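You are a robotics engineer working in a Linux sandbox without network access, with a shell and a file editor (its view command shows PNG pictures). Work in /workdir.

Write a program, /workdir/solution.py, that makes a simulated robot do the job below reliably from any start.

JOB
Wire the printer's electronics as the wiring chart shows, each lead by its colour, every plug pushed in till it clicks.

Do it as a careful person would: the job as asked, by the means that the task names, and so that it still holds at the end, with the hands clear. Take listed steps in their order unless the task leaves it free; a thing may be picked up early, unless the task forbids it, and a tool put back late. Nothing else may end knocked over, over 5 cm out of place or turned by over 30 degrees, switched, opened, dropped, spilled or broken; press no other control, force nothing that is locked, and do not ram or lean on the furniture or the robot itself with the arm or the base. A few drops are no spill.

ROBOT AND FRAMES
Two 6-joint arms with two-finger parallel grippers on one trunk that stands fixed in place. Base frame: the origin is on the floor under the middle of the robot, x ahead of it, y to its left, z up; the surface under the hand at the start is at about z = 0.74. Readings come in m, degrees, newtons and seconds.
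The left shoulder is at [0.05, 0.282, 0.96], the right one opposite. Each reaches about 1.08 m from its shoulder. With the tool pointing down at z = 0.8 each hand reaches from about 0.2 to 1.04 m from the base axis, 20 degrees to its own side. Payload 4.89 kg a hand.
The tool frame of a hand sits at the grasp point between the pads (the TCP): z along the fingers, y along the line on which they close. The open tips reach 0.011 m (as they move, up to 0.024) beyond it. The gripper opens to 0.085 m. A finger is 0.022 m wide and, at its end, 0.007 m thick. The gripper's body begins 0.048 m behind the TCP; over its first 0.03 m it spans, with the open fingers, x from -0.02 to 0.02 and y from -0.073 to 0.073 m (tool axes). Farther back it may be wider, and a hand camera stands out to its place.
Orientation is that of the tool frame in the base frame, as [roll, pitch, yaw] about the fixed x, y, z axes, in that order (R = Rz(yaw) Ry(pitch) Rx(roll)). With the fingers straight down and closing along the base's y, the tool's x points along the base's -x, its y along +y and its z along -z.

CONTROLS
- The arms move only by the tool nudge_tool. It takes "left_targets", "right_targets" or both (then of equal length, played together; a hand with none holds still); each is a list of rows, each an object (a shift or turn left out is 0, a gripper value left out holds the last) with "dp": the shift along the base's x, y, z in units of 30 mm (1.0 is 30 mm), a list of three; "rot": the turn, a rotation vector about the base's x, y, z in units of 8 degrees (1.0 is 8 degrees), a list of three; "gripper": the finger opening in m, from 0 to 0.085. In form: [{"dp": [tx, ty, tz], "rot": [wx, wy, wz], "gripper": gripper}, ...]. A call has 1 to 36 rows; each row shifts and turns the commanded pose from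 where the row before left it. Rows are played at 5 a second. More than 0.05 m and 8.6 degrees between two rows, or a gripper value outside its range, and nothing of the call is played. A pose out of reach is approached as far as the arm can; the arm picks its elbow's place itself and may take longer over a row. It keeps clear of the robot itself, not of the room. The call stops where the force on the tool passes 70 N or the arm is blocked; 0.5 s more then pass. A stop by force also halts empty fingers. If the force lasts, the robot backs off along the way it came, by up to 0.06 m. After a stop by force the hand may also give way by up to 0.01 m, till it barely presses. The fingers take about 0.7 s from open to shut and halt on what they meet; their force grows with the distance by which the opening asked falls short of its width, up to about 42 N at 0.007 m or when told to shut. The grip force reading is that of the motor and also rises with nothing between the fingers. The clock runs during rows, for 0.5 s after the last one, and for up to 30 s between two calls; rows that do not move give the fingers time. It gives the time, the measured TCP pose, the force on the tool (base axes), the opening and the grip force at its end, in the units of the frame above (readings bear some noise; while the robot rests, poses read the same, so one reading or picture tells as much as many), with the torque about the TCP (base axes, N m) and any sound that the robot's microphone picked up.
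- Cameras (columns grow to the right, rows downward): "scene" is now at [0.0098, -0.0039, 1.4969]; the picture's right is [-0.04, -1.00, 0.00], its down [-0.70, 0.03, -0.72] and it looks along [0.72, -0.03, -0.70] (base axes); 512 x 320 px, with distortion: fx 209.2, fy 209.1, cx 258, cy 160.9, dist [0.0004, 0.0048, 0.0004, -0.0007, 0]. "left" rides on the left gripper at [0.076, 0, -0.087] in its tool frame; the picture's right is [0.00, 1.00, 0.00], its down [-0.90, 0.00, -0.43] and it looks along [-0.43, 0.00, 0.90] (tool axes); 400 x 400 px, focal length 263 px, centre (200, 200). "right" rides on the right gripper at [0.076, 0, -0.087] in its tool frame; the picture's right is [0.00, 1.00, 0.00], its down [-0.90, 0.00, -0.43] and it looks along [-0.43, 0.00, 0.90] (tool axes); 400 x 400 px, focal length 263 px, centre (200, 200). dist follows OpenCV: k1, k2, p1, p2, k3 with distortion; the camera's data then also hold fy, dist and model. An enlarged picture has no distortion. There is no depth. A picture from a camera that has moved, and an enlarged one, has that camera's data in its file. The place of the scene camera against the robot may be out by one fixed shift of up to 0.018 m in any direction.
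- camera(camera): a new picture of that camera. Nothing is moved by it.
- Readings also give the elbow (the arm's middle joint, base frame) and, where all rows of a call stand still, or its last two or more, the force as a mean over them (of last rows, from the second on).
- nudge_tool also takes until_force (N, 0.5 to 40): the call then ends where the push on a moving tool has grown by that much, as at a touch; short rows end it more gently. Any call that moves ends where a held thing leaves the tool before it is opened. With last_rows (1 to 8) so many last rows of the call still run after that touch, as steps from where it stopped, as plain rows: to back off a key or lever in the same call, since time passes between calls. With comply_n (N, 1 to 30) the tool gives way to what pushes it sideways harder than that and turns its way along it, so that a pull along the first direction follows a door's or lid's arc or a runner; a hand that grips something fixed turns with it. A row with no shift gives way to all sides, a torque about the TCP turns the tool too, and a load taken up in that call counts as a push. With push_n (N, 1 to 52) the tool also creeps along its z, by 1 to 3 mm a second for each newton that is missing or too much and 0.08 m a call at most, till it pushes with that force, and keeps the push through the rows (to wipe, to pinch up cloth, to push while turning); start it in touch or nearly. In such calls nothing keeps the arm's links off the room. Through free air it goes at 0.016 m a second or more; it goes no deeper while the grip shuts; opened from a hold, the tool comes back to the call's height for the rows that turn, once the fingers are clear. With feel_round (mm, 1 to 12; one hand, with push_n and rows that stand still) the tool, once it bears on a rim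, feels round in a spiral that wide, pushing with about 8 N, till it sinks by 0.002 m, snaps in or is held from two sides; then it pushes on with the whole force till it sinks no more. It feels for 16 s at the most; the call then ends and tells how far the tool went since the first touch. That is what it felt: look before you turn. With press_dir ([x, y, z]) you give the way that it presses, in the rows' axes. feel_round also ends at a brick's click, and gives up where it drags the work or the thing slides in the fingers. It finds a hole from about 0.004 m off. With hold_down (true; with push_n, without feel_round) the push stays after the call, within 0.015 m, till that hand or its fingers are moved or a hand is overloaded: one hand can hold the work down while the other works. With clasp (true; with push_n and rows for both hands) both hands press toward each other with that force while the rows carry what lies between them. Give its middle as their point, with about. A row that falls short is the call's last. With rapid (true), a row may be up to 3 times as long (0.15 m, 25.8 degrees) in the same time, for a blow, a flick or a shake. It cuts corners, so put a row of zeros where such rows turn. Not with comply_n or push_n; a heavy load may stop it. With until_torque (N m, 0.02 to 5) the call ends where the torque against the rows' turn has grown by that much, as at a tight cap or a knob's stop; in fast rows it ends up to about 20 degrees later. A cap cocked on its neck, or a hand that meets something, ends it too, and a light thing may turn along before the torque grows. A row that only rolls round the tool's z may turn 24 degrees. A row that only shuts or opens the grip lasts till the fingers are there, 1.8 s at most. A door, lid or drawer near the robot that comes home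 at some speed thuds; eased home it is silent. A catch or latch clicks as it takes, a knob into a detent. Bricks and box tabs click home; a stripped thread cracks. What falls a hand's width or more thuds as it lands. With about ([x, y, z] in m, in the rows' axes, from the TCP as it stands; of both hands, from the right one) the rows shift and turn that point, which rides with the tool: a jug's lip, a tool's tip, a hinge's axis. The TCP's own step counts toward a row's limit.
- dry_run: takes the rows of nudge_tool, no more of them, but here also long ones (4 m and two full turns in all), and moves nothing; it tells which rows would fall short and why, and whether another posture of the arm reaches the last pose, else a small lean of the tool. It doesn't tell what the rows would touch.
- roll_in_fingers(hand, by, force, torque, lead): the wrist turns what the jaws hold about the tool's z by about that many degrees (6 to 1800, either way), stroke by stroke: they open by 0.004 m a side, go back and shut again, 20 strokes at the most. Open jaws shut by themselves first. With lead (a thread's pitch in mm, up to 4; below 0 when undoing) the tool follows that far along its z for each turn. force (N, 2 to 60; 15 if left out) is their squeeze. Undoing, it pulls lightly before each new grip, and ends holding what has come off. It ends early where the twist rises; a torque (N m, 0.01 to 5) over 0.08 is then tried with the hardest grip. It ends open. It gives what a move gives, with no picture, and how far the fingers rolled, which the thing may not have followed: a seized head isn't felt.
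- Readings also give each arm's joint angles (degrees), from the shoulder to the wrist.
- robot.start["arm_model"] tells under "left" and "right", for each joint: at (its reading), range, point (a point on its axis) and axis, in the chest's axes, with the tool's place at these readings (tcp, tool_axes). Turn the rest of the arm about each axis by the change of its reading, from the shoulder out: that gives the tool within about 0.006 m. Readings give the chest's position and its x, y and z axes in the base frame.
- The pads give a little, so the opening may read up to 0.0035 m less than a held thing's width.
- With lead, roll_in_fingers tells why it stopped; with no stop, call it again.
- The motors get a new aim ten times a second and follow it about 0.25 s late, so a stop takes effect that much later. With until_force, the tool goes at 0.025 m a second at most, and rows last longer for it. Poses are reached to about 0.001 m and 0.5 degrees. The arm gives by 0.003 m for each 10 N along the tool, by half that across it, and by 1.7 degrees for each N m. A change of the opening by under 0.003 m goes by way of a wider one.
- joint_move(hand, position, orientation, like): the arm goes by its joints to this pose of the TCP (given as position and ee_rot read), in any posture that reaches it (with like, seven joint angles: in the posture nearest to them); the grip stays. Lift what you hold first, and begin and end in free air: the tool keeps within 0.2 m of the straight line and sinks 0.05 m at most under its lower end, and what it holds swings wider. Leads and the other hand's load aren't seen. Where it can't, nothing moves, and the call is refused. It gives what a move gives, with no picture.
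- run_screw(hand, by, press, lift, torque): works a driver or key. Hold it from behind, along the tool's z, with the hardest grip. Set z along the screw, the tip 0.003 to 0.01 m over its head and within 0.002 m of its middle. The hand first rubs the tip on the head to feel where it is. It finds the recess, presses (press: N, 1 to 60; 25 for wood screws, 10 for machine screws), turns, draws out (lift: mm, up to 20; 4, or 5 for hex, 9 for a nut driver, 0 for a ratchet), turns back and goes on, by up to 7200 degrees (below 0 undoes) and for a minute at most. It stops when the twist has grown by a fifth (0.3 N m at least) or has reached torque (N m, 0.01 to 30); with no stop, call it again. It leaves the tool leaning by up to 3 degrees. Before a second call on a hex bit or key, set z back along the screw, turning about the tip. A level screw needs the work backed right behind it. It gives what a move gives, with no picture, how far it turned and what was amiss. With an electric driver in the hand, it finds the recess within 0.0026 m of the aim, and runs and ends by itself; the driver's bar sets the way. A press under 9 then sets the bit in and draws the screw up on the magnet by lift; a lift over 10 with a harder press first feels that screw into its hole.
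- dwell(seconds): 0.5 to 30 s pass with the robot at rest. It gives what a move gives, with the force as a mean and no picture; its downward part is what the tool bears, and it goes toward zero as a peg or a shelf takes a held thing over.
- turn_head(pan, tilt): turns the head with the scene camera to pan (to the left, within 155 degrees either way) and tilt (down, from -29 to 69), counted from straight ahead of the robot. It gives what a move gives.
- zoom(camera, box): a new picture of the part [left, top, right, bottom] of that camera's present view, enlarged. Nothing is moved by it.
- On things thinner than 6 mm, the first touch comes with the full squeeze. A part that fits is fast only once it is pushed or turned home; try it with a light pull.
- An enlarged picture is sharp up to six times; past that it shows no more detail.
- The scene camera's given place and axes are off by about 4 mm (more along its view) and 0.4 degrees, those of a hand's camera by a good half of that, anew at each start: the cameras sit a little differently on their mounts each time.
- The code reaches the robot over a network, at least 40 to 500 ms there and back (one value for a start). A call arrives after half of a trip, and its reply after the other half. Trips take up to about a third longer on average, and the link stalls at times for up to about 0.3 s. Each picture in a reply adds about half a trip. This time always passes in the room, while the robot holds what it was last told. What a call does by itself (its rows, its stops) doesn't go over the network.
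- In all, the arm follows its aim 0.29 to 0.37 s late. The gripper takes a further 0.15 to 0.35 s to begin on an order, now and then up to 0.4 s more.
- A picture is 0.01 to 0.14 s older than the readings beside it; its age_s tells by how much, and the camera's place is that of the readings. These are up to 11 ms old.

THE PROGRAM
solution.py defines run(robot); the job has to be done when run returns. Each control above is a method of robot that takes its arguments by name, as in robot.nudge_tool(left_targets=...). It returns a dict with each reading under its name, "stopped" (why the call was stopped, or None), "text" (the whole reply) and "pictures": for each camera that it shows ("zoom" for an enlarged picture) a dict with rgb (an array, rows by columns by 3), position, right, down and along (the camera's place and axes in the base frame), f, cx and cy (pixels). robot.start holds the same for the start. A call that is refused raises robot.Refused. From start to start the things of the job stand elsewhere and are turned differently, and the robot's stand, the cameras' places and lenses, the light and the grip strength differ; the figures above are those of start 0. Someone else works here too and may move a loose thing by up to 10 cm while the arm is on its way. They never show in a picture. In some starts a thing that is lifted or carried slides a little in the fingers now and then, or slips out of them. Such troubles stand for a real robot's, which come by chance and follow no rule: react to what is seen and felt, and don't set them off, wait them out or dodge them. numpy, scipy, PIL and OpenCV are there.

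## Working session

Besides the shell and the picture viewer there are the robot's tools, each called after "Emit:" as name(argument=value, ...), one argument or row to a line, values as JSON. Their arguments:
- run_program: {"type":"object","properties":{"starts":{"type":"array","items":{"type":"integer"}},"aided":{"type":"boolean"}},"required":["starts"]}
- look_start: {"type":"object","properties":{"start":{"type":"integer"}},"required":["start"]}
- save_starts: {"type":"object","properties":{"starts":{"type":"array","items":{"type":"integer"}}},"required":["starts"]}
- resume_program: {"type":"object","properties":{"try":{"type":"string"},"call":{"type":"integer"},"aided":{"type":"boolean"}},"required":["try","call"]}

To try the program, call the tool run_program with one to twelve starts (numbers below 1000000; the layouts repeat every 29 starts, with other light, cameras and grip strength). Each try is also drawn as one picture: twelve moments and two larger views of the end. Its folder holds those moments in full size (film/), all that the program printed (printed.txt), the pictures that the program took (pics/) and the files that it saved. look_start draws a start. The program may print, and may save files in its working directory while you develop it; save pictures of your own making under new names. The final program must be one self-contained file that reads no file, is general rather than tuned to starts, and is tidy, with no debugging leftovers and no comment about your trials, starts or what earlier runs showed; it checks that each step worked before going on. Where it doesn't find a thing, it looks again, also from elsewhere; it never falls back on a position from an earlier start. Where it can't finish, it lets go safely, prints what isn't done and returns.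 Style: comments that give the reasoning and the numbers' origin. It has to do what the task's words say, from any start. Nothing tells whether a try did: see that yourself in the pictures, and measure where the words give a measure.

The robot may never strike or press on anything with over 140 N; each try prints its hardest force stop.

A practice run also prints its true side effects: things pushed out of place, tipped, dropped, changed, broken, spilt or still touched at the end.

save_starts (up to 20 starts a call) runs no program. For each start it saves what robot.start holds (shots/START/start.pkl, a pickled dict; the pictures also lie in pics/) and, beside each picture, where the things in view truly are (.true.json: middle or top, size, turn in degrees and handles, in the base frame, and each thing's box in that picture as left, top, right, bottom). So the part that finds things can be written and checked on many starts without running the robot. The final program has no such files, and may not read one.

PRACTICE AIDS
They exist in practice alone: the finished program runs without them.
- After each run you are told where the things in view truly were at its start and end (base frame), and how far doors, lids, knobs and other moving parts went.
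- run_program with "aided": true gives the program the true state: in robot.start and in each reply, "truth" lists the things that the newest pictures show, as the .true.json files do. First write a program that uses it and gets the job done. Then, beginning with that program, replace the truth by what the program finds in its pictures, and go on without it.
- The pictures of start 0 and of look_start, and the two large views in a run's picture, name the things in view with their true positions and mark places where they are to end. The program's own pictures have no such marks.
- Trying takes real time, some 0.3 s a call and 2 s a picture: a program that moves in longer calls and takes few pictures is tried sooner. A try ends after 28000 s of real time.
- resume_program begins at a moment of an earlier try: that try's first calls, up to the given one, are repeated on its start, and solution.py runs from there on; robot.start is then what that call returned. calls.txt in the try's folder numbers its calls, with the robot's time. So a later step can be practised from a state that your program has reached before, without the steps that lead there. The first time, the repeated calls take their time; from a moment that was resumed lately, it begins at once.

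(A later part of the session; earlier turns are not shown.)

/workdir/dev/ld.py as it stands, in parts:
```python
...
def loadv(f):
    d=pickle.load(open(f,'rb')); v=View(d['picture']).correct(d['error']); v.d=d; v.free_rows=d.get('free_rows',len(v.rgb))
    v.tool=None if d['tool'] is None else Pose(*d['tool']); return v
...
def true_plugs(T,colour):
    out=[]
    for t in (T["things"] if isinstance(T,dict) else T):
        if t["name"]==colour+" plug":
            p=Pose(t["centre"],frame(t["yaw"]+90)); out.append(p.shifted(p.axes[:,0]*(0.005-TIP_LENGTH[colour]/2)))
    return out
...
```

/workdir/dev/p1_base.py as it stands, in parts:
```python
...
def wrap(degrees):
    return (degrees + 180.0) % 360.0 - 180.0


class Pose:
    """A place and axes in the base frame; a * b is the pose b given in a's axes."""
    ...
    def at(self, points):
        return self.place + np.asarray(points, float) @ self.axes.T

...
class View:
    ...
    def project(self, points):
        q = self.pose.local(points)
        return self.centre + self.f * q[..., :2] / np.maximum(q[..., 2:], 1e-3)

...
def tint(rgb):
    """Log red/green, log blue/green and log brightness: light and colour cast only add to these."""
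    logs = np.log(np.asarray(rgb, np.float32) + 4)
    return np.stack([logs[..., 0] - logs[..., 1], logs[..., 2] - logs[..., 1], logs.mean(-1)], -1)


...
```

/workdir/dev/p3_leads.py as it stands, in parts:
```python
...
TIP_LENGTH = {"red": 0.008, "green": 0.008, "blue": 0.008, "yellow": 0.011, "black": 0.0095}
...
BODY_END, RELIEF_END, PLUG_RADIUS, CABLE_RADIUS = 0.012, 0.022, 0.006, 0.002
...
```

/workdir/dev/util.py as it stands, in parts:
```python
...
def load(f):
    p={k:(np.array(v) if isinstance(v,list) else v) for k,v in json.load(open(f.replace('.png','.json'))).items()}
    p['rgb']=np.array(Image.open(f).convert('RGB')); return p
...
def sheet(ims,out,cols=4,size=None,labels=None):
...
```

```bash
cd /workdir/dev; cat p5_act.py; cat sab.py; cat show.sh
```

```text
# ---------------------------------------------------------------- the work

class Mishap(Exception):
    """A step didn't work; the fingers are open and hold nothing."""


class Wiring(Planner):
    """Carries out the steps, and checks each."""

    def __init__(self, bot, board, chart):
        super().__init__(bot, board, chart)
        self.colours = {name: colour for colour, pair in chart.items() for name in pair}
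        self.ground = None
        self.doubtful = set()   # Sockets whose plug may have been loosened.
        self.pressed = set()    # Sockets whose plug was felt to be home since.

    def seat(self, name):
        return socket_pose(self.board, name) * Pose([-BODY_END, 0, 0])

    def on_table(self, views):
        return Ground(views, self.table.shifted(CABLE_RADIUS * UP), [-0.47, -0.6], [0.03, 0.62], 0.001, self.table)

    def survey(self):
        """Looks at the table with the scene camera.  Returns the sockets whose plug it doesn't see."""
        areas = [np.concatenate([box_corners([-0.44, y - 0.22, 0], [0, y + 0.22, 0]), [[0, y - 0.1, 0.06], [0, y + 0.1, 0.06]]])
                 for y in (-0.22, 0.25)]
        views = [self.bot.picture("scene", self.table.at(area), "survey") for area in areas]
        self.ground = self.on_table(views)
        row = Ground(views, self.board, [-0.12, -0.31], [0.01, 0.35], 0.001, chroma=self.ground.chroma)
        return {name for name in self.plugged if not row.shows_plug(self.colours[name], self.seat(name))}

    def search(self):
        """Looks for a step with the hand cameras, part by part of the table.  None if there is none."""
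        for x in (-0.1, -0.3):
            for y in (0.1, -0.1, 0.35, -0.35):
                hand, target = "left" if y > 0 else "right", self.table.at([x, y, 0])
                pose = self.bot.aim(hand, target, self.board.yaw, 60, 0.42, 10)
                if self.bot.reaches(hand, pose) and self.bot.move(hand, pose):
                    view = self.bot.picture(hand, target + box_corners([-0.2, -0.22, 0], [0.2, 0.22, 0]), "search")
                    self.bot.park(hand)
                    self.ground = self.on_table([view])
                    step = self.next_step(self.ground)
                    if step:
                        return step
        return None

    # Taking and leaving.

    def look(self, hand, pose, spot, opening):
        """Brings the hand to a pose, and returns what its camera sees round a spot on the table."""
        if not self.bot.move(hand, pose, opening=opening):
            raise Mishap("out of reach")
        view = self.bot.picture(hand, spot.at(box_corners([-0.045, -0.045, 0], [0.045, 0.045, 0])), "pre")
        return Ground([view], raised(spot, CABLE_RADIUS), [-0.06, -0.06], [0.06, 0.06], 0.0007, self.table)

    def inspect(self, step, opening):
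        """Looks closely at a plug, from one side and from behind.  Returns its pose."""
        hand, colour, plug = step.hand, step.colour, step.thing
        # A plug that isn't quite as the survey showed it is looked at anew from where it is.
        for _ in range(3):
            expected = levelled(plug)
            behind = look_pose(grasp_pose(expected, step.tilt), step.tilt)
            # 0.08 m to the side gives 25 degrees of parallax and keeps the plug in the picture.
            beside = [behind.shifted(aside * expected.axes[:, 1] + 0.01 * UP) for aside in (0.08, -0.08, 0.05, -0.05)]
            beside = [pose for pose in beside if self.bot.reaches(hand, pose) and not self.hits(pose, opening)]
            if not (beside and self.bot.reaches(hand, behind)) or self.hits(behind, opening):
                raise Mishap("out of reach")
            grounds, roughs = [], [expected]
            for pose in (beside[0], behind):
                grounds.append(self.look(hand, pose, expected, opening))
                roughs.append(min(grounds[-1].plugs(colour, 2), default=None,
                                  key=lambda found: np.linalg.norm(found.place - roughs[-1].place)))
                if roughs[-1] is None or np.linalg.norm(roughs[-1].place - step.thing.place) > 0.035:
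                    log("  seen", None, getattr(grounds[-1], "scores", None))  #DBG
                    raise Mishap("moved")
            plug = locate_plug(grounds, colour, roughs[1:])
            log("  seen", expected.inverse() * plug, grounds[-1].scores, self.truly(colour, plug))  #DBG
            keep("e%04d" % self.bot.count, (colour, (expected.place, expected.axes)))  #DBG
            if np.linalg.norm((plug.place - expected.place)[:2]) < 0.02 and abs(wrap(plug.yaw - expected.yaw)) < 25:
                break
        return plug

    def lower(self, hand, goal, force, up=UP):
        """Goes down to the goal, the last 14 mm gently.  Returns how far above it something was touched."""
        self.bot.move(hand, goal.shifted(0.014 * up), step=0.02)
        self.bot.move(hand, goal, step=0.003, until_force=force)
        return (self.bot.pose(hand).place - goal.place) @ up

    def release(self, hand, colour):
        self.bot.grip(hand, PLUG_WIDTH[colour] + PLUG_PLAY)

    def holds(self, hand, colour):
        return self.bot.opening(hand) > PLUG_WIDTH[colour] - 0.003

    def take_plug(self, step):
        """Grips a plug as it lies.  Returns its pose in the hand."""
        bot, hand, colour = self.bot, step.hand, step.colour
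        opening = PLUG_WIDTH[colour] + PLUG_PLAY
        plug = self.inspect(step, opening)
        yaw, pitch, roll = angles(plug.axes)
        # The fingers go to the pair of sides that stands more upright.  They roll by 20 degrees at most,
        # as the lower one meets the table; the pads turn the plug by the rest.
        slant = wrap(4 * roll) / 4 if abs(roll) > 48 else roll
        facing = Pose(plug.place, frame(yaw, pitch, np.clip(slant, -20, 20)))
        up = facing.axes[:, 2]
        grasp = grasp_pose(facing, step.tilt)
        grasp = grasp.shifted(up * max(0, over_table(grasp, opening, 0.0008)) / up[2])
        if not bot.reaches(hand, grasp) or self.hits(grasp, opening):
            raise Mishap("out of reach")
        # Fingers that stand on a cable still get half of the plug.
        above = self.lower(hand, grasp, 5, up)
        if above > 0.0055:
            raise Mishap("blocked")
        if above > 0.0015:
            bot.move(hand, bot.pose(hand).shifted(0.001 * up))
        width = bot.grip(hand, 0)
        log("  gripped", plug, width, "above %.4f" % above)  #DBG
        # The pads centre the plug and turn it square to them; its height and pitch stay.
        held = bot.pose(hand).inverse() * Pose(plug.place, facing.axes)
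        held = Pose(held.place * [1, 0, 1], frame(0, angles(held.axes)[1]))
        if -0.0025 < width - PLUG_WIDTH[colour] < 0.0012:
            return held
        # Across its narrow sides a flat plug measures 12 mm, and from edge to edge 20.
        if colour != "black" and 0.0105 < width < 0.021:
            self.roll_over(step, plug, held)
            raise Mishap("on its side")
        self.release(hand, colour)
        raise Mishap("missed")

    def roll_over(self, step, plug, held):
        """Rolls the held plug from its side towards lying flat, and lets go just over the table.

        The shorter way comes first; as the cable may spring back, the ways take turns."""
        bot, hand = self.bot, step.hand
        opening = PLUG_WIDTH[step.colour] + PLUG_PLAY
        way = -np.sign(angles(plug.axes)[2]) * (-1) ** self.mishaps(step.colour, "on its side")
        for roll in way * np.array([60, 50, 40, -60, -50, -40, 0]):
            goal = levelled(plug) * Pose([0, 0, 0], frame(0, 0, roll)) * held.inverse()
            goal = goal.shifted(UP * over_table(goal, opening, 0.005))
            if bot.reaches(hand, goal) and not self.hits(goal, opening):
                break
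        log("  roll_over", roll, goal)  #DBG
        bot.move(hand, bot.pose(hand).shifted(0.015 * UP), goal.shifted(0.01 * UP), goal, step=0.01)
        self.release(hand, step.colour)
        bot.move(hand, goal.shifted(0.03 * goal.axes[:, 2]), step=0.015)
        bot.move(hand, look_pose(grasp_pose(levelled(plug), step.tilt), step.tilt))

    def lay_down(self, step, held, goal):
        """Lays the held plug on the table below the goal."""
        if self.holds(step.hand, step.colour):
            self.bot.move(step.hand, raised(goal) * held.inverse(), step=0.03)
            self.lower(step.hand, raised(goal, PLUG_RADIUS - 0.001) * held.inverse(), 3)
        self.release(step.hand, step.colour)

    def give_up(self, step, held, why):
        """Lays the held plug down in the open, from where it can be taken anew."""
        plug = self.bot.pose(step.hand) * held
        rest = self.holds(step.hand, step.colour) and self.shift(
            self.ground, step.colour, plug, [(step.hand, step.tilt)], self.room(self.ground, step.colour))
        self.lay_down(step, held, rest.route[-1] if rest else step.thing)
        raise Mishap(why)

    def guard(self, colour):
        """Options that end a move where a lead catches on another, before 9 N pull a plug out.

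        A lead that catches again and again has to be pulled free all the same."""
        return {"until_force": 4 + 2 * self.mishaps(colour, "caught")} if self.plugged else {}

    def bring(self, step):
        """Takes the plug along the step's route.  Returns its pose in the hand."""
        bot, hand, colour = self.bot, step.hand, step.colour
        held = self.take_plug(step)
        if not bot.move(hand, *(pose * held.inverse() for pose in step.route), step=0.03, **self.guard(colour)):
            why = "caught" if self.holds(hand, colour) else "slipped out"
            self.lay_down(step, held, step.thing)
            raise Mishap(why)
        if step.free_route and not bot.move(hand, *(pose * held.inverse() for pose in step.free_route), step=0.02):
            self.give_up(step, held, "slipped out")
        if not self.holds(hand, colour):
            self.give_up(step, held, "slipped out")
        return held

    # Plugging in.

    def still_aligned(self, step, held):
        """Whether the plug is in the fingers as it was taken; it is looked at over two backgrounds."""
        for again in (False, True):
            if again:
                self.bot.move(step.hand, self.bot.pose(step.hand).shifted(0.02 * (UP + self.board.axes[:, 0])))
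            plug = self.bot.pose(step.hand) * held
            view = self.bot.picture(step.hand, plug.at(box_corners([-0.025, -0.012, -0.012], [0.01, 0.012, 0.012])), "held")
            keep("h%04d" % self.bot.count, (step.colour, (plug.place, plug.axes)))  #DBG
            log("  held", self.truly(step.colour, plug))  #DBG
            if sits_right(view, step.colour, plug):
                return True
        return False

    def push(self, hand, distance):
        """Pushes inwards.  A plug slides in against 8 to 10 N, so at 18 N it is home or has missed the mouth."""
        row = {"dp": list(self.board.axes[:, 0] * 0.002 / 0.03)}
        return self.bot.play(hand, [row] * int(distance / 0.002), until_force=18)

    def insert(self, step):
        bot, hand, colour, name = self.bot, step.hand, step.colour, step.socket
        held = self.bring(step)
        # After three such regrips it is the look that errs, and the push has to tell.
        if self.mishaps(colour, "slid") % 4 < 3 and not self.still_aligned(step, held):
            self.give_up(step, held, "slid")
        _, near, close, seat = self.approach(colour, name)
        before = seat * Pose([-TIP_LENGTH[colour] - 0.003, 0, 0]) * held.inverse()
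        bot.move(hand, near * held.inverse(), close * held.inverse(), step=0.02)
        bot.move(hand, before, step=0.01)
        if not self.holds(hand, colour):
            self.give_up(step, held, "slipped out")
        bot.settle(hand, before, seat.axes.T[1:])
        bot.heard("snap")
        log("  before", np.round(seat.local((bot.pose(hand) * held).place) * 1000, 1))  #DBG
        self.push(hand, TIP_LENGTH[colour] + 0.011)
        clicked = at_once = bot.heard("snap")
        log("  pushed", np.round(seat.local((bot.pose(hand) * held).place) * 1000, 1), clicked)  #DBG
        if not clicked and self.holds(hand, colour):
            bot.play(hand, [REST] * 2, push_n=20, feel_round=4, press_dir=list(self.board.axes[:, 0]))
            clicked = bot.heard("snap")
            log("  felt", seat.inverse() * bot.pose(hand) * held, clicked)  #DBG
        if not clicked:
            bot.move(hand, bot.pose(hand).shifted(-0.03 * self.board.axes[:, 0]), step=0.004)
            bot.move(hand, raised(bot.pose(hand) * held) * held.inverse())
            self.give_up(step, held, "slid")
        self.release(hand, colour)
        self.plugged.add(name)
        self.pressed.discard(name)
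        # One that had to be felt in may sit askew.
        if not at_once:
            self.doubtful.add(name)

    def press(self, name):
        """Grips a plug in its socket and pushes it home again; a socket found empty is open again."""
        colour = self.colours[name]
        self.doubtful.discard(name)
        self.pressed.add(name)
        grasps = [(hand, grasp_pose(self.seat(name), tilt)) for tilt in TILTS for hand in HANDS]
        hand, grasp = min(grasps[:2], key=lambda g: arm_posture(*g)[0])
        self.bot.move(hand, grasp.shifted(0.07 * UP), opening=PLUG_WIDTH[colour] + PLUG_PLAY)
        if self.lower(hand, grasp, 3) < 0.006:
            self.bot.grip(hand, 0)
            if self.holds(hand, colour):
                self.push(hand, TIP_LENGTH[colour] + 0.006)
            else:
                self.plugged.discard(name)
            self.release(hand, colour)
        log("PRESS", name, name in self.plugged, self.bot.sounds)  #DBG
        self.bot.park(hand)

    def truly(self, colour, pose):  #DBG
        T = self.bot.readings.get("truth")  #DBG
        if not T or pose is None: return ""  #DBG
        out = []  #DBG
        for t in (T["things"] if isinstance(T, dict) else T):  #DBG
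            if t["name"] == colour + " plug":  #DBG
                d = pose.local(t["centre"]) + [0.005 - TIP_LENGTH[colour] / 2, 0, 0]  #DBG
                if np.linalg.norm(d) < 0.03: out.append("%s y%d t%s z%s" % (np.round(d * 1000, 1), round(wrap(t.get("yaw", 0) + 90 - pose.yaw)), t.get("tilt"), t.get("foot_top_z")))  #DBG
        return "TRUE %s" % out  #DBG

    # Other steps.

    def relay(self, step):
        held = self.bring(step)
        self.lay_down(step, held, (step.free_route or step.route)[-1])

    def tow(self, step):
        bot, hand = self.bot, step.hand
        opening = 2 * CABLE_RADIUS + CABLE_PLAY
        above = look_pose(grasp_pose(step.thing, step.tilt, CABLE_RADIUS), step.tilt)
        spot = self.look(hand, above, step.thing, opening).cable_at(step.colour, step.thing)
        log("  cable", spot and step.thing.inverse() * spot)  #DBG
        if spot is None or not self.can_take(hand, spot, step.tilt, CABLE_RADIUS, opening - 0.004):
            raise Mishap("moved")
        # The cable is so thin that the fingers have to stand on the table.
        if self.lower(hand, grasp_pose(spot, step.tilt, CABLE_RADIUS).shifted(-0.002 * UP), 2) > 0.005:
            raise Mishap("blocked")
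        why = "missed"
        if bot.grip(hand, 0) > 0.0005:
            now = bot.pose(hand)
            there = now.shifted(step.route[0].place - step.thing.place)
            drawn = bot.move(hand, now.shifted(0.025 * UP), there.shifted(0.025 * UP), there.shifted(0.004 * UP),
                             step=0.015, **self.guard(step.colour))
            why = None if drawn else "caught"
        bot.grip(hand, opening)
        if why:
            raise Mishap(why)

    def work(self):
        """Goes on till all is plugged in and seen to be; 50 steps are four times what that takes."""
        for _ in range(50):
            began = time.process_time()  #DBG
            unseen = self.survey()
            keep("s%04d" % self.bot.count, dict(board=(self.board.place, self.board.axes), plugged=set(self.plugged), history=[({**vars(s), "thing": (s.thing.place, s.thing.axes), "route": [], "free_route": []}, m) for s, m in self.history]))  #DBG
            # A pop is a plug leaving its catch; it may still sit in the socket.
            if self.bot.heard("pop"):
                self.doubtful, self.pressed = set(self.plugged), set()
            all_in = len(self.plugged) == len(SOCKET_Y)
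            suspects = (unseen - self.pressed) | (self.doubtful if all_in else set())
            for name in sorted(suspects, key=SOCKET_Y.get):
                self.press(name)
            if suspects:
                continue
            step = None if all_in else self.next_step(self.ground) or self.search()
            if step is None:
                return
            log("STEP #%d" % self.bot.count, step.kind, step.colour, step.hand, step.tilt, "cost %.2f" % step.cost, "thing", self.table.inverse() * step.thing, "goal", step.socket or self.table.inverse() * (step.free_route or step.route)[-1], "over", step.free_route and self.table.inverse() * step.free_route[0], "cpu %.1f" % (time.process_time() - began))  #DBG
            try:
                {"insert": self.insert, "tow": self.tow}.get(step.kind, self.relay)(step)
                self.history.append((step, None))
            except Mishap as mishap:
                self.history.append((step, str(mishap)))
            log("RESULT", step.kind, step.colour, self.history[-1][1] or "done")  #DBG
            self.bot.park(step.hand)


def run(robot):
    bot = Robot(robot)
    for hand in HANDS:
        bot.park(hand)
    # Where the board or the chart isn't made out, the head looks again in other directions.
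    for pan in (None, 0, 20, -20):
        if pan is not None:
            bot.turn_head(pan, 42)
        board = measure_board(bot)
        chart = board and read_chart(bot, board)
        if chart:
            break
    else:
        print("Not done: the sockets or the chart could not be made out, and no lead is plugged in.")
        return
    wiring = Wiring(bot, board, chart)
    wiring.work()
    missing = [f"{colour} lead to {name}" for colour in COLOURS for name in wiring.open_sockets(colour)]
    print("Not done: " + ", ".join(missing) + "." if missing else "All ten plugs have clicked in.")

_insert = Wiring.insert
_rng = np.random.default_rng(5)
def _sab(self, step):
    _insert(self, step)
    colour = step.colour
    if len(self.open_sockets(colour)) != 1: return
    self.bot.park(step.hand)
    rng = np.random.default_rng(int(abs(step.thing.place[0]) * 1e6))
    self.survey()
    found = self.ground.plugs(colour, 1)
    s = found and self.insertion(colour, found[0], self.open_sockets(colour)[0])
    if not s: return
    try:
        held = self.take_plug(s)
    except Mishap as m:
        log("SAB failed", m); self.bot.park(s.hand); return
    for _ in range(200):
        yaw, pitch, roll = rng.uniform(-70, 70), rng.uniform(-60, 15), rng.choice([-1, 1]) * rng.uniform(20, 70)
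        goal = s.thing * Pose([-rng.uniform(0.01, 0.05), 0, 0], frame(yaw, pitch, roll)) * held.inverse()
        goal = goal.shifted(UP * max(over_table(goal, 0.025, 0.008), 0.015))
        if self.bot.reaches(s.hand, goal) and not self.hits(goal, 0.025): break
    else:
        goal = self.bot.pose(s.hand)
    log("SAB", colour, round(yaw), round(pitch), round(roll))
    self.bot.move(s.hand, self.bot.pose(s.hand).shifted(0.025 * UP), goal.shifted(0.015 * UP), goal, step=0.01)
    self.release(s.hand, colour)
    self.bot.move(s.hand, goal.shifted(0.04 * goal.axes[:, 2]), step=0.015)
    self.bot.park(s.hand)
Wiring.insert = _sab
#!/bin/bash
# one line a step; -q leaves out the steps that went plainly
python3 - "$@" <<'PY'
import sys,re
Q='-q' in sys.argv
for d in [a for a in sys.argv[1:] if a!='-q']:
    print('==',d)
    cur=''; t=''; odd=False; n=0
    for l in open(d+'/log.txt'):
        l=l.rstrip()
        m=re.match(r'   #(\d+) t=([\d.]+)',l)
        if m:
            t=m.group(2)
            for w in ('pop','thud','leant','out of reach','blocked','other arm','short','scrap'):
                if w in l: cur+=' <%s#%s>'%(w,m.group(1)); odd=True
        elif l.startswith('STEP'):
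            w=l.split(); g=re.search(r'goal (.*?) over',l).group(1); n+=1
            cur='%s %s %s %s%s %s'%(w[1],w[2],w[3],w[4][0],w[5],g if not g.startswith('[') else '')
        elif l.startswith('  seen None'): cur+=' unseen'
        elif l.startswith('  seen'):
            p=[float(x) for x in re.search(r'\| (.*?)\]',l).group(1).split()]
            m=re.search(r"TRUE \['\[(.*?)\] y(-?\d+) t(\d+)",l)
            v=[float(x) for x in m.group(1).split()] if m else [0,0,0]
            dp=p[1]-(int(m.group(3))-90) if m else 0
            if abs(p[1])>4 or abs(p[2])>6: cur+=' (p%d r%d)'%(p[1],p[2]); odd=True
            if max(abs(v[0])/2,abs(v[1]),abs(v[2]))>1.05 or abs(dp)>3: cur+=' err(%s p%.0f)'%(' '.join(m.group(1).split()),dp); odd=True
        elif l.startswith('  gripped'):
            w=float(l.split()[-3])*1000
            if not (15.5<w<16.6 or ('black' in cur and 11.3<w<12.5)): cur+=' w%.1f'%w; odd=True
        elif l.startswith('  roll_over'): cur+=' roll'+l.split()[1]
        elif l.startswith('SAB'): cur+=' | '+l; odd=True
        elif 'REFUSED' in l: cur+=l; odd=True
        elif l.startswith('  held'):
            m=re.search(r"TRUE \['\[(.*?)\] y(-?\d+) t(\d+)",l)
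            if m and (abs(int(m.group(3))-90)>3 or abs(float(m.group(1).split()[2]))>1.05): cur+=' held(%s t%s)'%(' '.join(m.group(1).split()),m.group(3)); odd=True
        elif l.startswith('  edge'):
            if abs(float(l.split()[2]))>0.8: cur+=' e%s/%s'%tuple(l.split()[2:4]); odd=True
        elif l.startswith('  pushed'):
            if 'True' not in l: cur+=' p%s!'%(l.split('[')[1].split()[0]); odd=True
        elif l.startswith('  felt'): cur+=' '+l.strip()
        elif l.startswith('RESULT'):
            r=' '.join(l.split()[3:])
            if r!='done' or odd or not Q: print(cur,*(['->',r] if r!='done' else []))
            cur=''; odd=False
        elif l.startswith('PRESS'): print(cur,l); cur=''
    print(cur,'steps',n,'t',t)
PY
```

```bash
cd /workdir/dev; ls ../runs; ./show.sh ../runs/016_start11 | head -40; cat t_6d.py; cat ld.py; ls ../runs/016_start11 | head -80 | tr '\n' ' '
```

```text
002_start1
003_start0
004_start1
004_start10
004_start11
004_start12
004_start2
004_start3
004_start4
004_start5
004_start6
004_start7
004_start8
004_start9
005_start0
006_start0
007_start0
008_start0
009_start0
010_start0
010_start5
010_start7
011_start0
012_start0
012_start5
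012_start7
013_start0
013_start3
013_start5
013_start7
014_start1
014_start14
014_start17
014_start19
014_start2
014_start4
014_start6
014_start8
015_start1
016_start10
016_start11
016_start2
016_start9
== ../runs/016_start11
#26 clear red r20 
#43 insert blue r10 Z | SAB blue 58 -12 -31
#74 tow blue r0 
#84 insert blue r20 Z MOTOR
#101 insert yellow l20 EXTRUDER | SAB yellow 26 -6 -46
#132 insert yellow r20 EXT
#153 insert green l20 Y | SAB green 23 12 -44
#185 insert green l20 Y MOTOR (p6 r12) err(2.7 0.5 0.7 p-8) (p18 r-38) err(7.4 0.6 -1.4 p5) (p5 r13) err(2.7 0.2 0.4 p-9) held(2.6 0.2 -0.3 t105) e1.4/0.0 held(1.8 0.7 -0.9 t105) e1.2/0.07 -> slid
#211 insert green l20 Y MOTOR (p21 r-34) err(4.5 -0.2 -1.2 p4) (p15 r-18) err(2.4 -0.4 1.3 p-1) -> out of reach
#222 insert green l20 Y MOTOR (p21 r-33) err(4.6 0.1 -1. p5) (p5 r18) err(1.7 0.4 0.9 p-12) (p-32 r0) err(-6.6 -0.2 -1. p-49) w12.1 roll-50.0 -> on its side
#244 insert green l20 Y MOTOR (p24 r-43) err(2.1 0.4 -2.4 p7) (p-16 r17) err(-2.5 0.2 2.9 p-34) (p-31 r0) err(-8.3 0.3 0.3 p-50) w17.4 roll-50.0 -> on its side
#266 insert red l20 X MOTOR | SAB red 38 -27 -28
#297 insert red l20 X
#316 insert black l20 RELAY | SAB black -52 -50 -69
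#350 insert black l20 HEAT
#370 insert green l20 Y MOTOR (p19 r-24) -> out of reach
#386 insert green l20 Y MOTOR (p18 r-88) err(-1.4 -3.2 -1.4 p1) unseen -> moved
#406 insert green l20 Y MOTOR (p5 r38) err(-1. 0.8 1.7 p-12) (p18 r42) err(-3.8 7.8 -1.2 p1) (p28 r-26) err(0.7 -0. -4. p12) -> out of reach
#424 shift green l20  (p20 r-23) err(1.2 0.3 -0.7 p4) -> out of reach
#434 shift green l20  (p20 r-24) err(1.1 0.2 -0.6 p4) -> out of reach
#444 shift green l20  (p20 r-24) err(0.9 0.2 -0.4 p3) -> out of reach
#454 shift green l20  (p20 r-23) -> out of reach
#464 shift green l20  (p20 r-24) err(0.7 0.1 -0.2 p3) -> out of reach
#474 shift green l20  (p14 r-13) -> out of reach
#484 shift green l20  (p20 r-23) err(0.9 0.5 -0.3 p3) -> out of reach
#494 shift green l20  (p20 r-23) err(1.2 0.4 -1.2 p3) -> out of reach
#504 shift green l20  (p20 r-24) err(1. 0.4 -0.5 p4) -> out of reach
#514 shift green l20  (p19 r-23) err(1.2 0.6 -1.1 p3) -> out of reach
#530 shift green l20  (p17 r-88) err(-1. -3.5 -0.9 p0) unseen -> moved
#550 shift green l20  (p14 r-16) err(0.7 -0.2 1.3 p-2) -> out of reach
#560 shift green l20  (p20 r-23) err(1. 0.4 -0.5 p4) -> out of reach
#570 shift green l20  (p20 r-24) err(0.6 0.1 0.3 p3) -> out of reach
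#580 shift green l20  (p20 r-24) err(0.9 0.2 -0.3 p3) -> out of reach
#590 shift green l20  (p18 r-23) -> out of reach
#600 shift green l20  (p16 r-15) -> out of reach
#610 shift green l20  (p19 r-23) err(1.3 0.6 -1.2 p3) -> out of reach
#626 shift green l20  (p14 r-15) err(0.5 -0.2 1.3 p-3) -> out of reach
#636 shift green l20  (p19 r-23) -> out of reach
#646 shift green l20  (p20 r-24) err(1. 0.3 -0.5 p3) -> out of reach
import sys
A=sys.argv[1:]
exec(open('/workdir/dev/ld.py').read())
def ground_of(v,table):
    c=np.array([200,200])-0.5; ray=v.pose.axes@np.r_[(c-v.centre)/v.f,1]; aim=v.pose.place+ray*(TABLE+0.002-v.pose.place[2])/ray[2]
    return Ground([v],Pose(aim,frame(v.tool.yaw)),[-0.06,-0.06],[0.06,0.06],0.0007,table)
ims=[];labels=[]
log=lambda *a: print(*a) if os.environ.get('V') else None
for a in A[1:]:
    f,colour=a.split(':'); RD='/workdir/runs/'+f.split('/')[0]
    board=Pose(*pickle.load(open(sorted(glob.glob(RD+'/s0*.pkl'))[0],'rb'))['board']); table=board.shifted(-MOUTH_HEIGHT*UP)
    V=[loadv(RD+'/v%04d_pre.pkl'%int(n)) for n in f.split('/')[1].split(',')]
    G=[ground_of(v,table) for v in V]
    R=[min(g.plugs(colour,2),key=lambda p:np.linalg.norm(p.place-g.plane.place)) for g in G]
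    t0=time.time(); p=locate_plug(G,colour,R)
    T=V[0].d['truth']; T=[t for t in (T['things'] if isinstance(T,dict) else T) if t['name']==colour+' plug']
    t=min(T,key=lambda t:np.linalg.norm(t['centre']-p.place))
    print(a,p,'err',np.round((p.local(t['centre'])+[0.005-TIP_LENGTH[colour]/2,0,0])*1000,1),'true pitch',t['tilt']-90,t['foot_top_z'],'views',round(wrap(V[0].tool.yaw-V[1].tool.yaw)),round(time.time()-t0,1))
    for v in V: ims.append(draw_plug(v,colour,p)); labels.append(a)
sheet(ims,A[0],cols=4,labels=labels,size=330)
import sys,glob,pickle,os
sys.path.insert(0,'/workdir/dev')
from util import sheet
os.makedirs('/tmp/w',exist_ok=True); os.chdir('/tmp/w')
for _f in sorted(glob.glob('/workdir/dev/p[0-9]_*.py')): exec(compile(open(_f).read(),_f,'exec'))
def loadv(f):
    d=pickle.load(open(f,'rb')); v=View(d['picture']).correct(d['error']); v.d=d; v.free_rows=d.get('free_rows',len(v.rgb))
    v.tool=None if d['tool'] is None else Pose(*d['tool']); return v
import json,time
def true_plugs(T,colour):
    out=[]
    for t in (T["things"] if isinstance(T,dict) else T):
        if t["name"]==colour+" plug":
            p=Pose(t["centre"],frame(t["yaw"]+90)); out.append(p.shifted(p.axes[:,0]*(0.005-TIP_LENGTH[colour]/2)))
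    return out
def draw_plug(v,colour,pose,im=None,c=(255,0,255)):
    im=v.rgb.copy() if im is None else im
    for part in plug_parts(colour):
        h=cv2.convexHull(np.round(v.project(pose.at(part))*16).astype(np.int32))
        cv2.polylines(im,[h],True,c,1,cv2.LINE_AA,4)
    return im
def paint(g):
    im=np.zeros(g.seen.shape+(3,))+60*g.table[...,None]
    for c,rgb in dict(red=(255,0,0),green=(0,255,0),blue=(0,80,255),yellow=(255,255,0),black=(255,255,255)).items(): im+=g.maps[c][...,None]*rgb
    return np.clip(im,0,255).astype(np.uint8)[::-1,::-1].copy()
CHART=dict(zip(COLOURS,CHART_ROWS))
calls.txt e0030.pkl e0047.pkl e0065.pkl e0088.pkl e0105.pkl e0123.pkl e0136.pkl e0157.pkl e0175.pkl e0189.pkl e0193.pkl e0197.pkl e0215.pkl e0219.pkl e0226.pkl e0230.pkl e0234.pkl e0248.pkl e0252.pkl e0256.pkl e0270.pkl e0288.pkl e0301.pkl e0320.pkl e0341.pkl e0354.pkl e0374.pkl e0390.pkl e0410.pkl e0414.pkl e0418.pkl e0428.pkl e0438.pkl e0448.pkl e0458.pkl e0468.pkl e0478.pkl e0488.pkl e0498.pkl e0508.pkl e0518.pkl e0534.pkl e0554.pkl e0564.pkl e0574.pkl e0584.pkl e0594.pkl e0604.pkl e0614.pkl e0630.pkl e0640.pkl e0650.pkl e0666.pkl e0680.pkl e0690.pkl e0700.pkl e0710.pkl e0720.pkl e0727.pkl e0737.pkl e0747.pkl e0757.pkl e0767.pkl film film.png h0054.pkl h0093.pkl h0112.pkl h0141.pkl h0164.pkl h0202.pkl h0204.pkl h0276.pkl h0306.pkl h0327.pkl h0359.pkl log.txt pics printed.txt 
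```

```bash
cd /workdir/dev; V=1 python3 t_6d.py /tmp/a.png 016_start11/187,189:green 016_start11/213,215:green 016_start11/232,234:green 016_start11/426,428:green 2>&1 | cut -c1-400; cat util.py
```

```text
  fits [([0.4574 0.1923 0.7521 | 60.0 6.1 11.6], 0.783), ([0.4581 0.1938 0.7513 | 59.2 4.1 11.1], 0.73), ([0.4582 0.1944 0.7528 | 62.6 7.6 35.7], 0.703), ([0.4586 0.1956 0.7530 | 61.9 13.0 105.0], 0.609), ([0.4595 0.1962 0.7529 | 58.4 2.3 -49.8], 0.665)]
016_start11/187,189:green [0.4574 0.1923 0.7521 | 60.0 6.1 11.6] err [2.8 0.4 0.7] true pitch 14 [0.74, 0.767] views 0 1.3
  fits [([0.6652 0.2558 0.7537 | -135.9 21.2 -34.1], 0.719), ([0.6666 0.2587 0.7517 | 61.4 -28.8 9.4], 0.681), ([0.6652 0.2545 0.7563 | 55.8 -27.9 50.7], 0.698), ([0.6664 0.2554 0.7549 | 68.2 -32.8 69.9], 0.619), ([0.6659 0.2566 0.7560 | 62.2 -28.6 -30.7], 0.693)]
016_start11/213,215:green [0.6652 0.2558 0.7537 | -135.9 21.2 -34.1] err [ 4.4 -0.2 -1.4] true pitch 17 [0.74, 0.769] views 0 1.2
  fits [([0.6687 0.2639 0.7485 | 62.4 -25.3 0.2], 0.57), ([0.6655 0.2600 0.7507 | 58.0 -32.0 -0.2], 0.673), ([0.6677 0.2620 0.7525 | 56.7 -24.1 32.6], 0.581), ([0.6649 0.2614 0.7530 | 60.7 -26.6 122.8], 0.569), ([0.6650 0.2615 0.7518 | 61.6 -28.9 -30.5], 0.601)]
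016_start11/232,234:green [0.6655 0.2600 0.7507 | 58.0 -32.0 -0.2] err [-6.7 -0.2 -0.9] true pitch 17 [0.74, 0.769] views 0 1.2
  fits [([0.6656 0.2512 0.7534 | -112.4 16.4 -14.3], 0.828), ([0.6657 0.2514 0.7535 | -112.3 17.2 -14.5], 0.824), ([0.6665 0.2535 0.7539 | -112.0 21.0 50.6], 0.791), ([0.6670 0.2544 0.7550 | -111.8 21.1 80.2], 0.705), ([0.6661 0.2523 0.7546 | -112.0 20.1 -24.1], 0.835)]
016_start11/426,428:green [0.6661 0.2523 0.7546 | -112.0 20.1 -24.1] err [ 1.1  0.3 -0.6] true pitch 17 [0.739, 0.769] views 0 1.2
import numpy as np, cv2, json, glob, pickle
from PIL import Image, ImageDraw
np.set_printoptions(precision=4,suppress=True,linewidth=200)
def load(f):
    p={k:(np.array(v) if isinstance(v,list) else v) for k,v in json.load(open(f.replace('.png','.json'))).items()}
    p['rgb']=np.array(Image.open(f).convert('RGB')); return p
def ray(p,u,v):
    return p['along']+p['right']*(u-p['cx'])/p['f']+p['down']*(v-p['cy'])/p['f']
def hit(p,u,v,z):
    r=ray(p,u,v); return p['position']+r*(z-p['position'][2])/r[2]
def proj(p,X):
    d=np.asarray(X,float)-p["position"]; z=d@p["along"]
    return np.stack([p["cx"]+p["f"]*(d@p["right"])/z,p["cy"]+p["f"]*(d@p["down"])/z],-1)
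def sheet(ims,out,cols=4,size=None,labels=None):
    ims=[Image.fromarray(i) if isinstance(i,np.ndarray) else (Image.open(i) if isinstance(i,str) else i) for i in ims]
    if size: ims=[i.resize((int(i.size[0]*size/max(i.size)),int(i.size[1]*size/max(i.size))),Image.LANCZOS) for i in ims]
    w=max(i.size[0] for i in ims); h=max(i.size[1] for i in ims)
    W=Image.new('RGB',(w*min(cols,len(ims)),h*((len(ims)+cols-1)//cols)))
    for k,i in enumerate(ims):
        W.paste(i,(w*(k%cols),h*(k//cols)))
        ImageDraw.Draw(W).text((w*(k%cols)+3,h*(k//cols)+3),str(labels[k] if labels else k),fill=(255,255,0))
    W.save(out)
def warp(p,origin,ex,ey,shape):
    """image whose pixel (col,row) shows origin+col*ex+row*ey"""
    K=np.array([[p['f'],0,p['cx']-0.5],[0,p['f'],p['cy']-0.5],[0,0,1]])
    H=K@np.array([p['right'],p['down'],p['along']])@np.c_[ex,ey,np.array(origin)-p['position']]
    return cv2.warpPerspective(p['rgb'],H,shape,flags=cv2.INTER_LINEAR|cv2.WARP_INVERSE_MAP)
```

View /tmp/a.png

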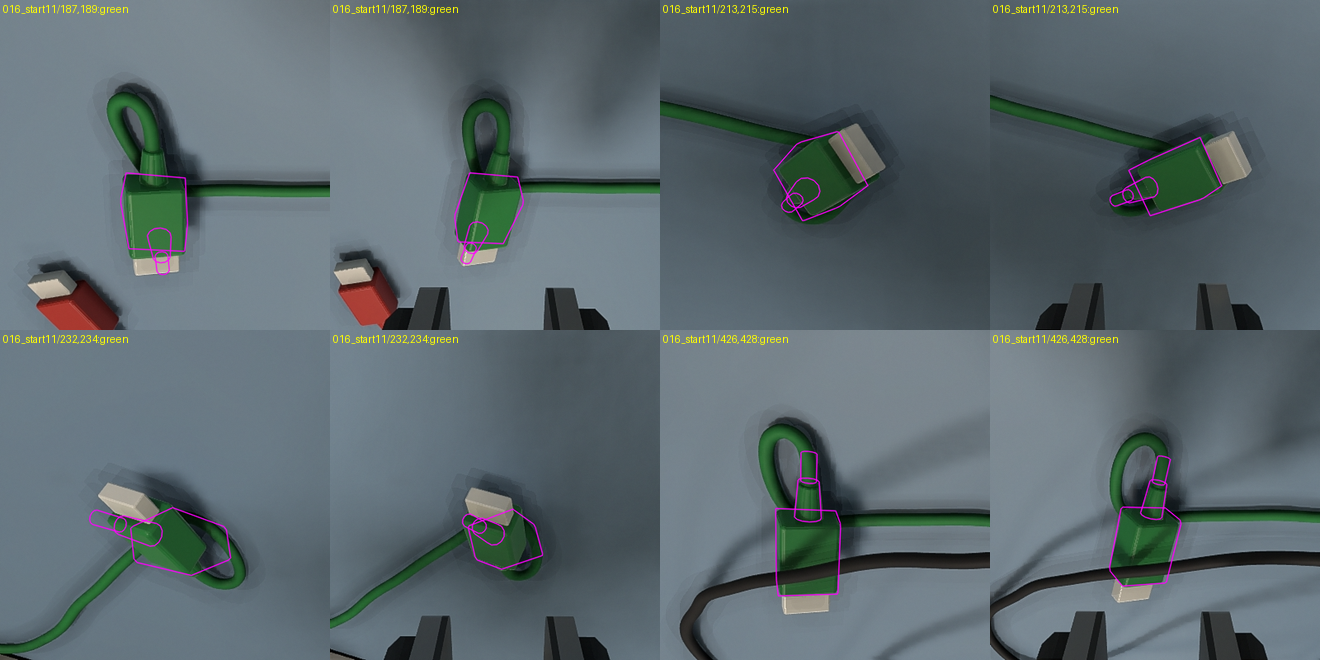

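```bash
cd /workdir/dev; cat > t_tip.py <<'EOF'
exec(open('/workdir/dev/ld.py').read())
ims=[];labels=[]
from collections import defaultdict
st=defaultdict(list)
for RD in sorted(glob.glob('/workdir/runs/01[56]_*')):
    done=set()
    for e in sorted(glob.glob(RD+'/e0*.pkl')):
        n=int(e[-8:-4]); colour,ex=pickle.load(open(e,'rb')); ex=Pose(*ex)
        try: v=loadv(RD+'/v%04d_pre.pkl'%n)
        except Exception: continue
        T=v.d['truth']; T=[t for t in (T['things'] if isinstance(T,dict) else T) if t['name']==colour+' plug']
        if not T: continue
        t=min(T,key=lambda t:np.linalg.norm(t['centre']-ex.place))
        if abs(t['tilt']-90)>2 or colour in done: continue
        p=true_plugs([t],colour)[0]
        if abs(wrap(p.yaw-ex.yaw))>20: continue
        done.add(colour)
        c=v.project(p.at([0.008,0,0])).astype(int)
        im=v.rgb[max(0,c[1]-60):c[1]+60,max(0,c[0]-60):c[0]+60]
        ims.append((colour,im,RD[-11:]))
        tt=tint(cv2.GaussianBlur(v.rgb,(0,0),1))
        tab=np.median(tt[:v.free_rows].reshape(-1,3),0)
        q=v.project(p.at([[BODY_END+TIP_LENGTH[colour]*f,0,0.002] for f in (0.65,0.75,0.85)])).astype(int)
        st[colour].append(np.round(tt[q[:,1],q[:,0]].mean(0)-tab,2))
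for c in st: print(c,*st[c])
ims.sort(key=lambda x:x[0])
sheet([i[1] for i in ims],'/tmp/a.png',cols=5,size=240,labels=[i[2] for i in ims])
EOF
python3 t_tip.py
```

```text
red [ 0.15 -0.15  0.51] [ 0.18 -0.18  0.41] [ 0.16 -0.16  0.58] [ 0.17 -0.17  0.35] [ 0.18 -0.18  0.48]
blue [ 0.17 -0.16  0.55] [ 0.16 -0.16  0.44] [ 0.15 -0.16  0.44] [ 0.18 -0.18  0.37] [ 0.15 -0.14  0.43]
yellow [ 0.16 -0.12  0.42] [ 0.15 -0.11  0.39] [ 0.13 -0.11  0.31] [ 0.15 -0.11  0.42] [ 0.13 -0.11  0.3 ]
green [ 0.18 -0.16  0.53] [ 0.18 -0.17  0.6 ] [ 0.19 -0.17  0.57] [ 0.18 -0.17  0.5 ]
black [ 0.1  -0.1  -0.11] [ 0.14 -0.13  0.12] [ 0.14 -0.14  0.22] [ 0.14 -0.15  0.16]
```

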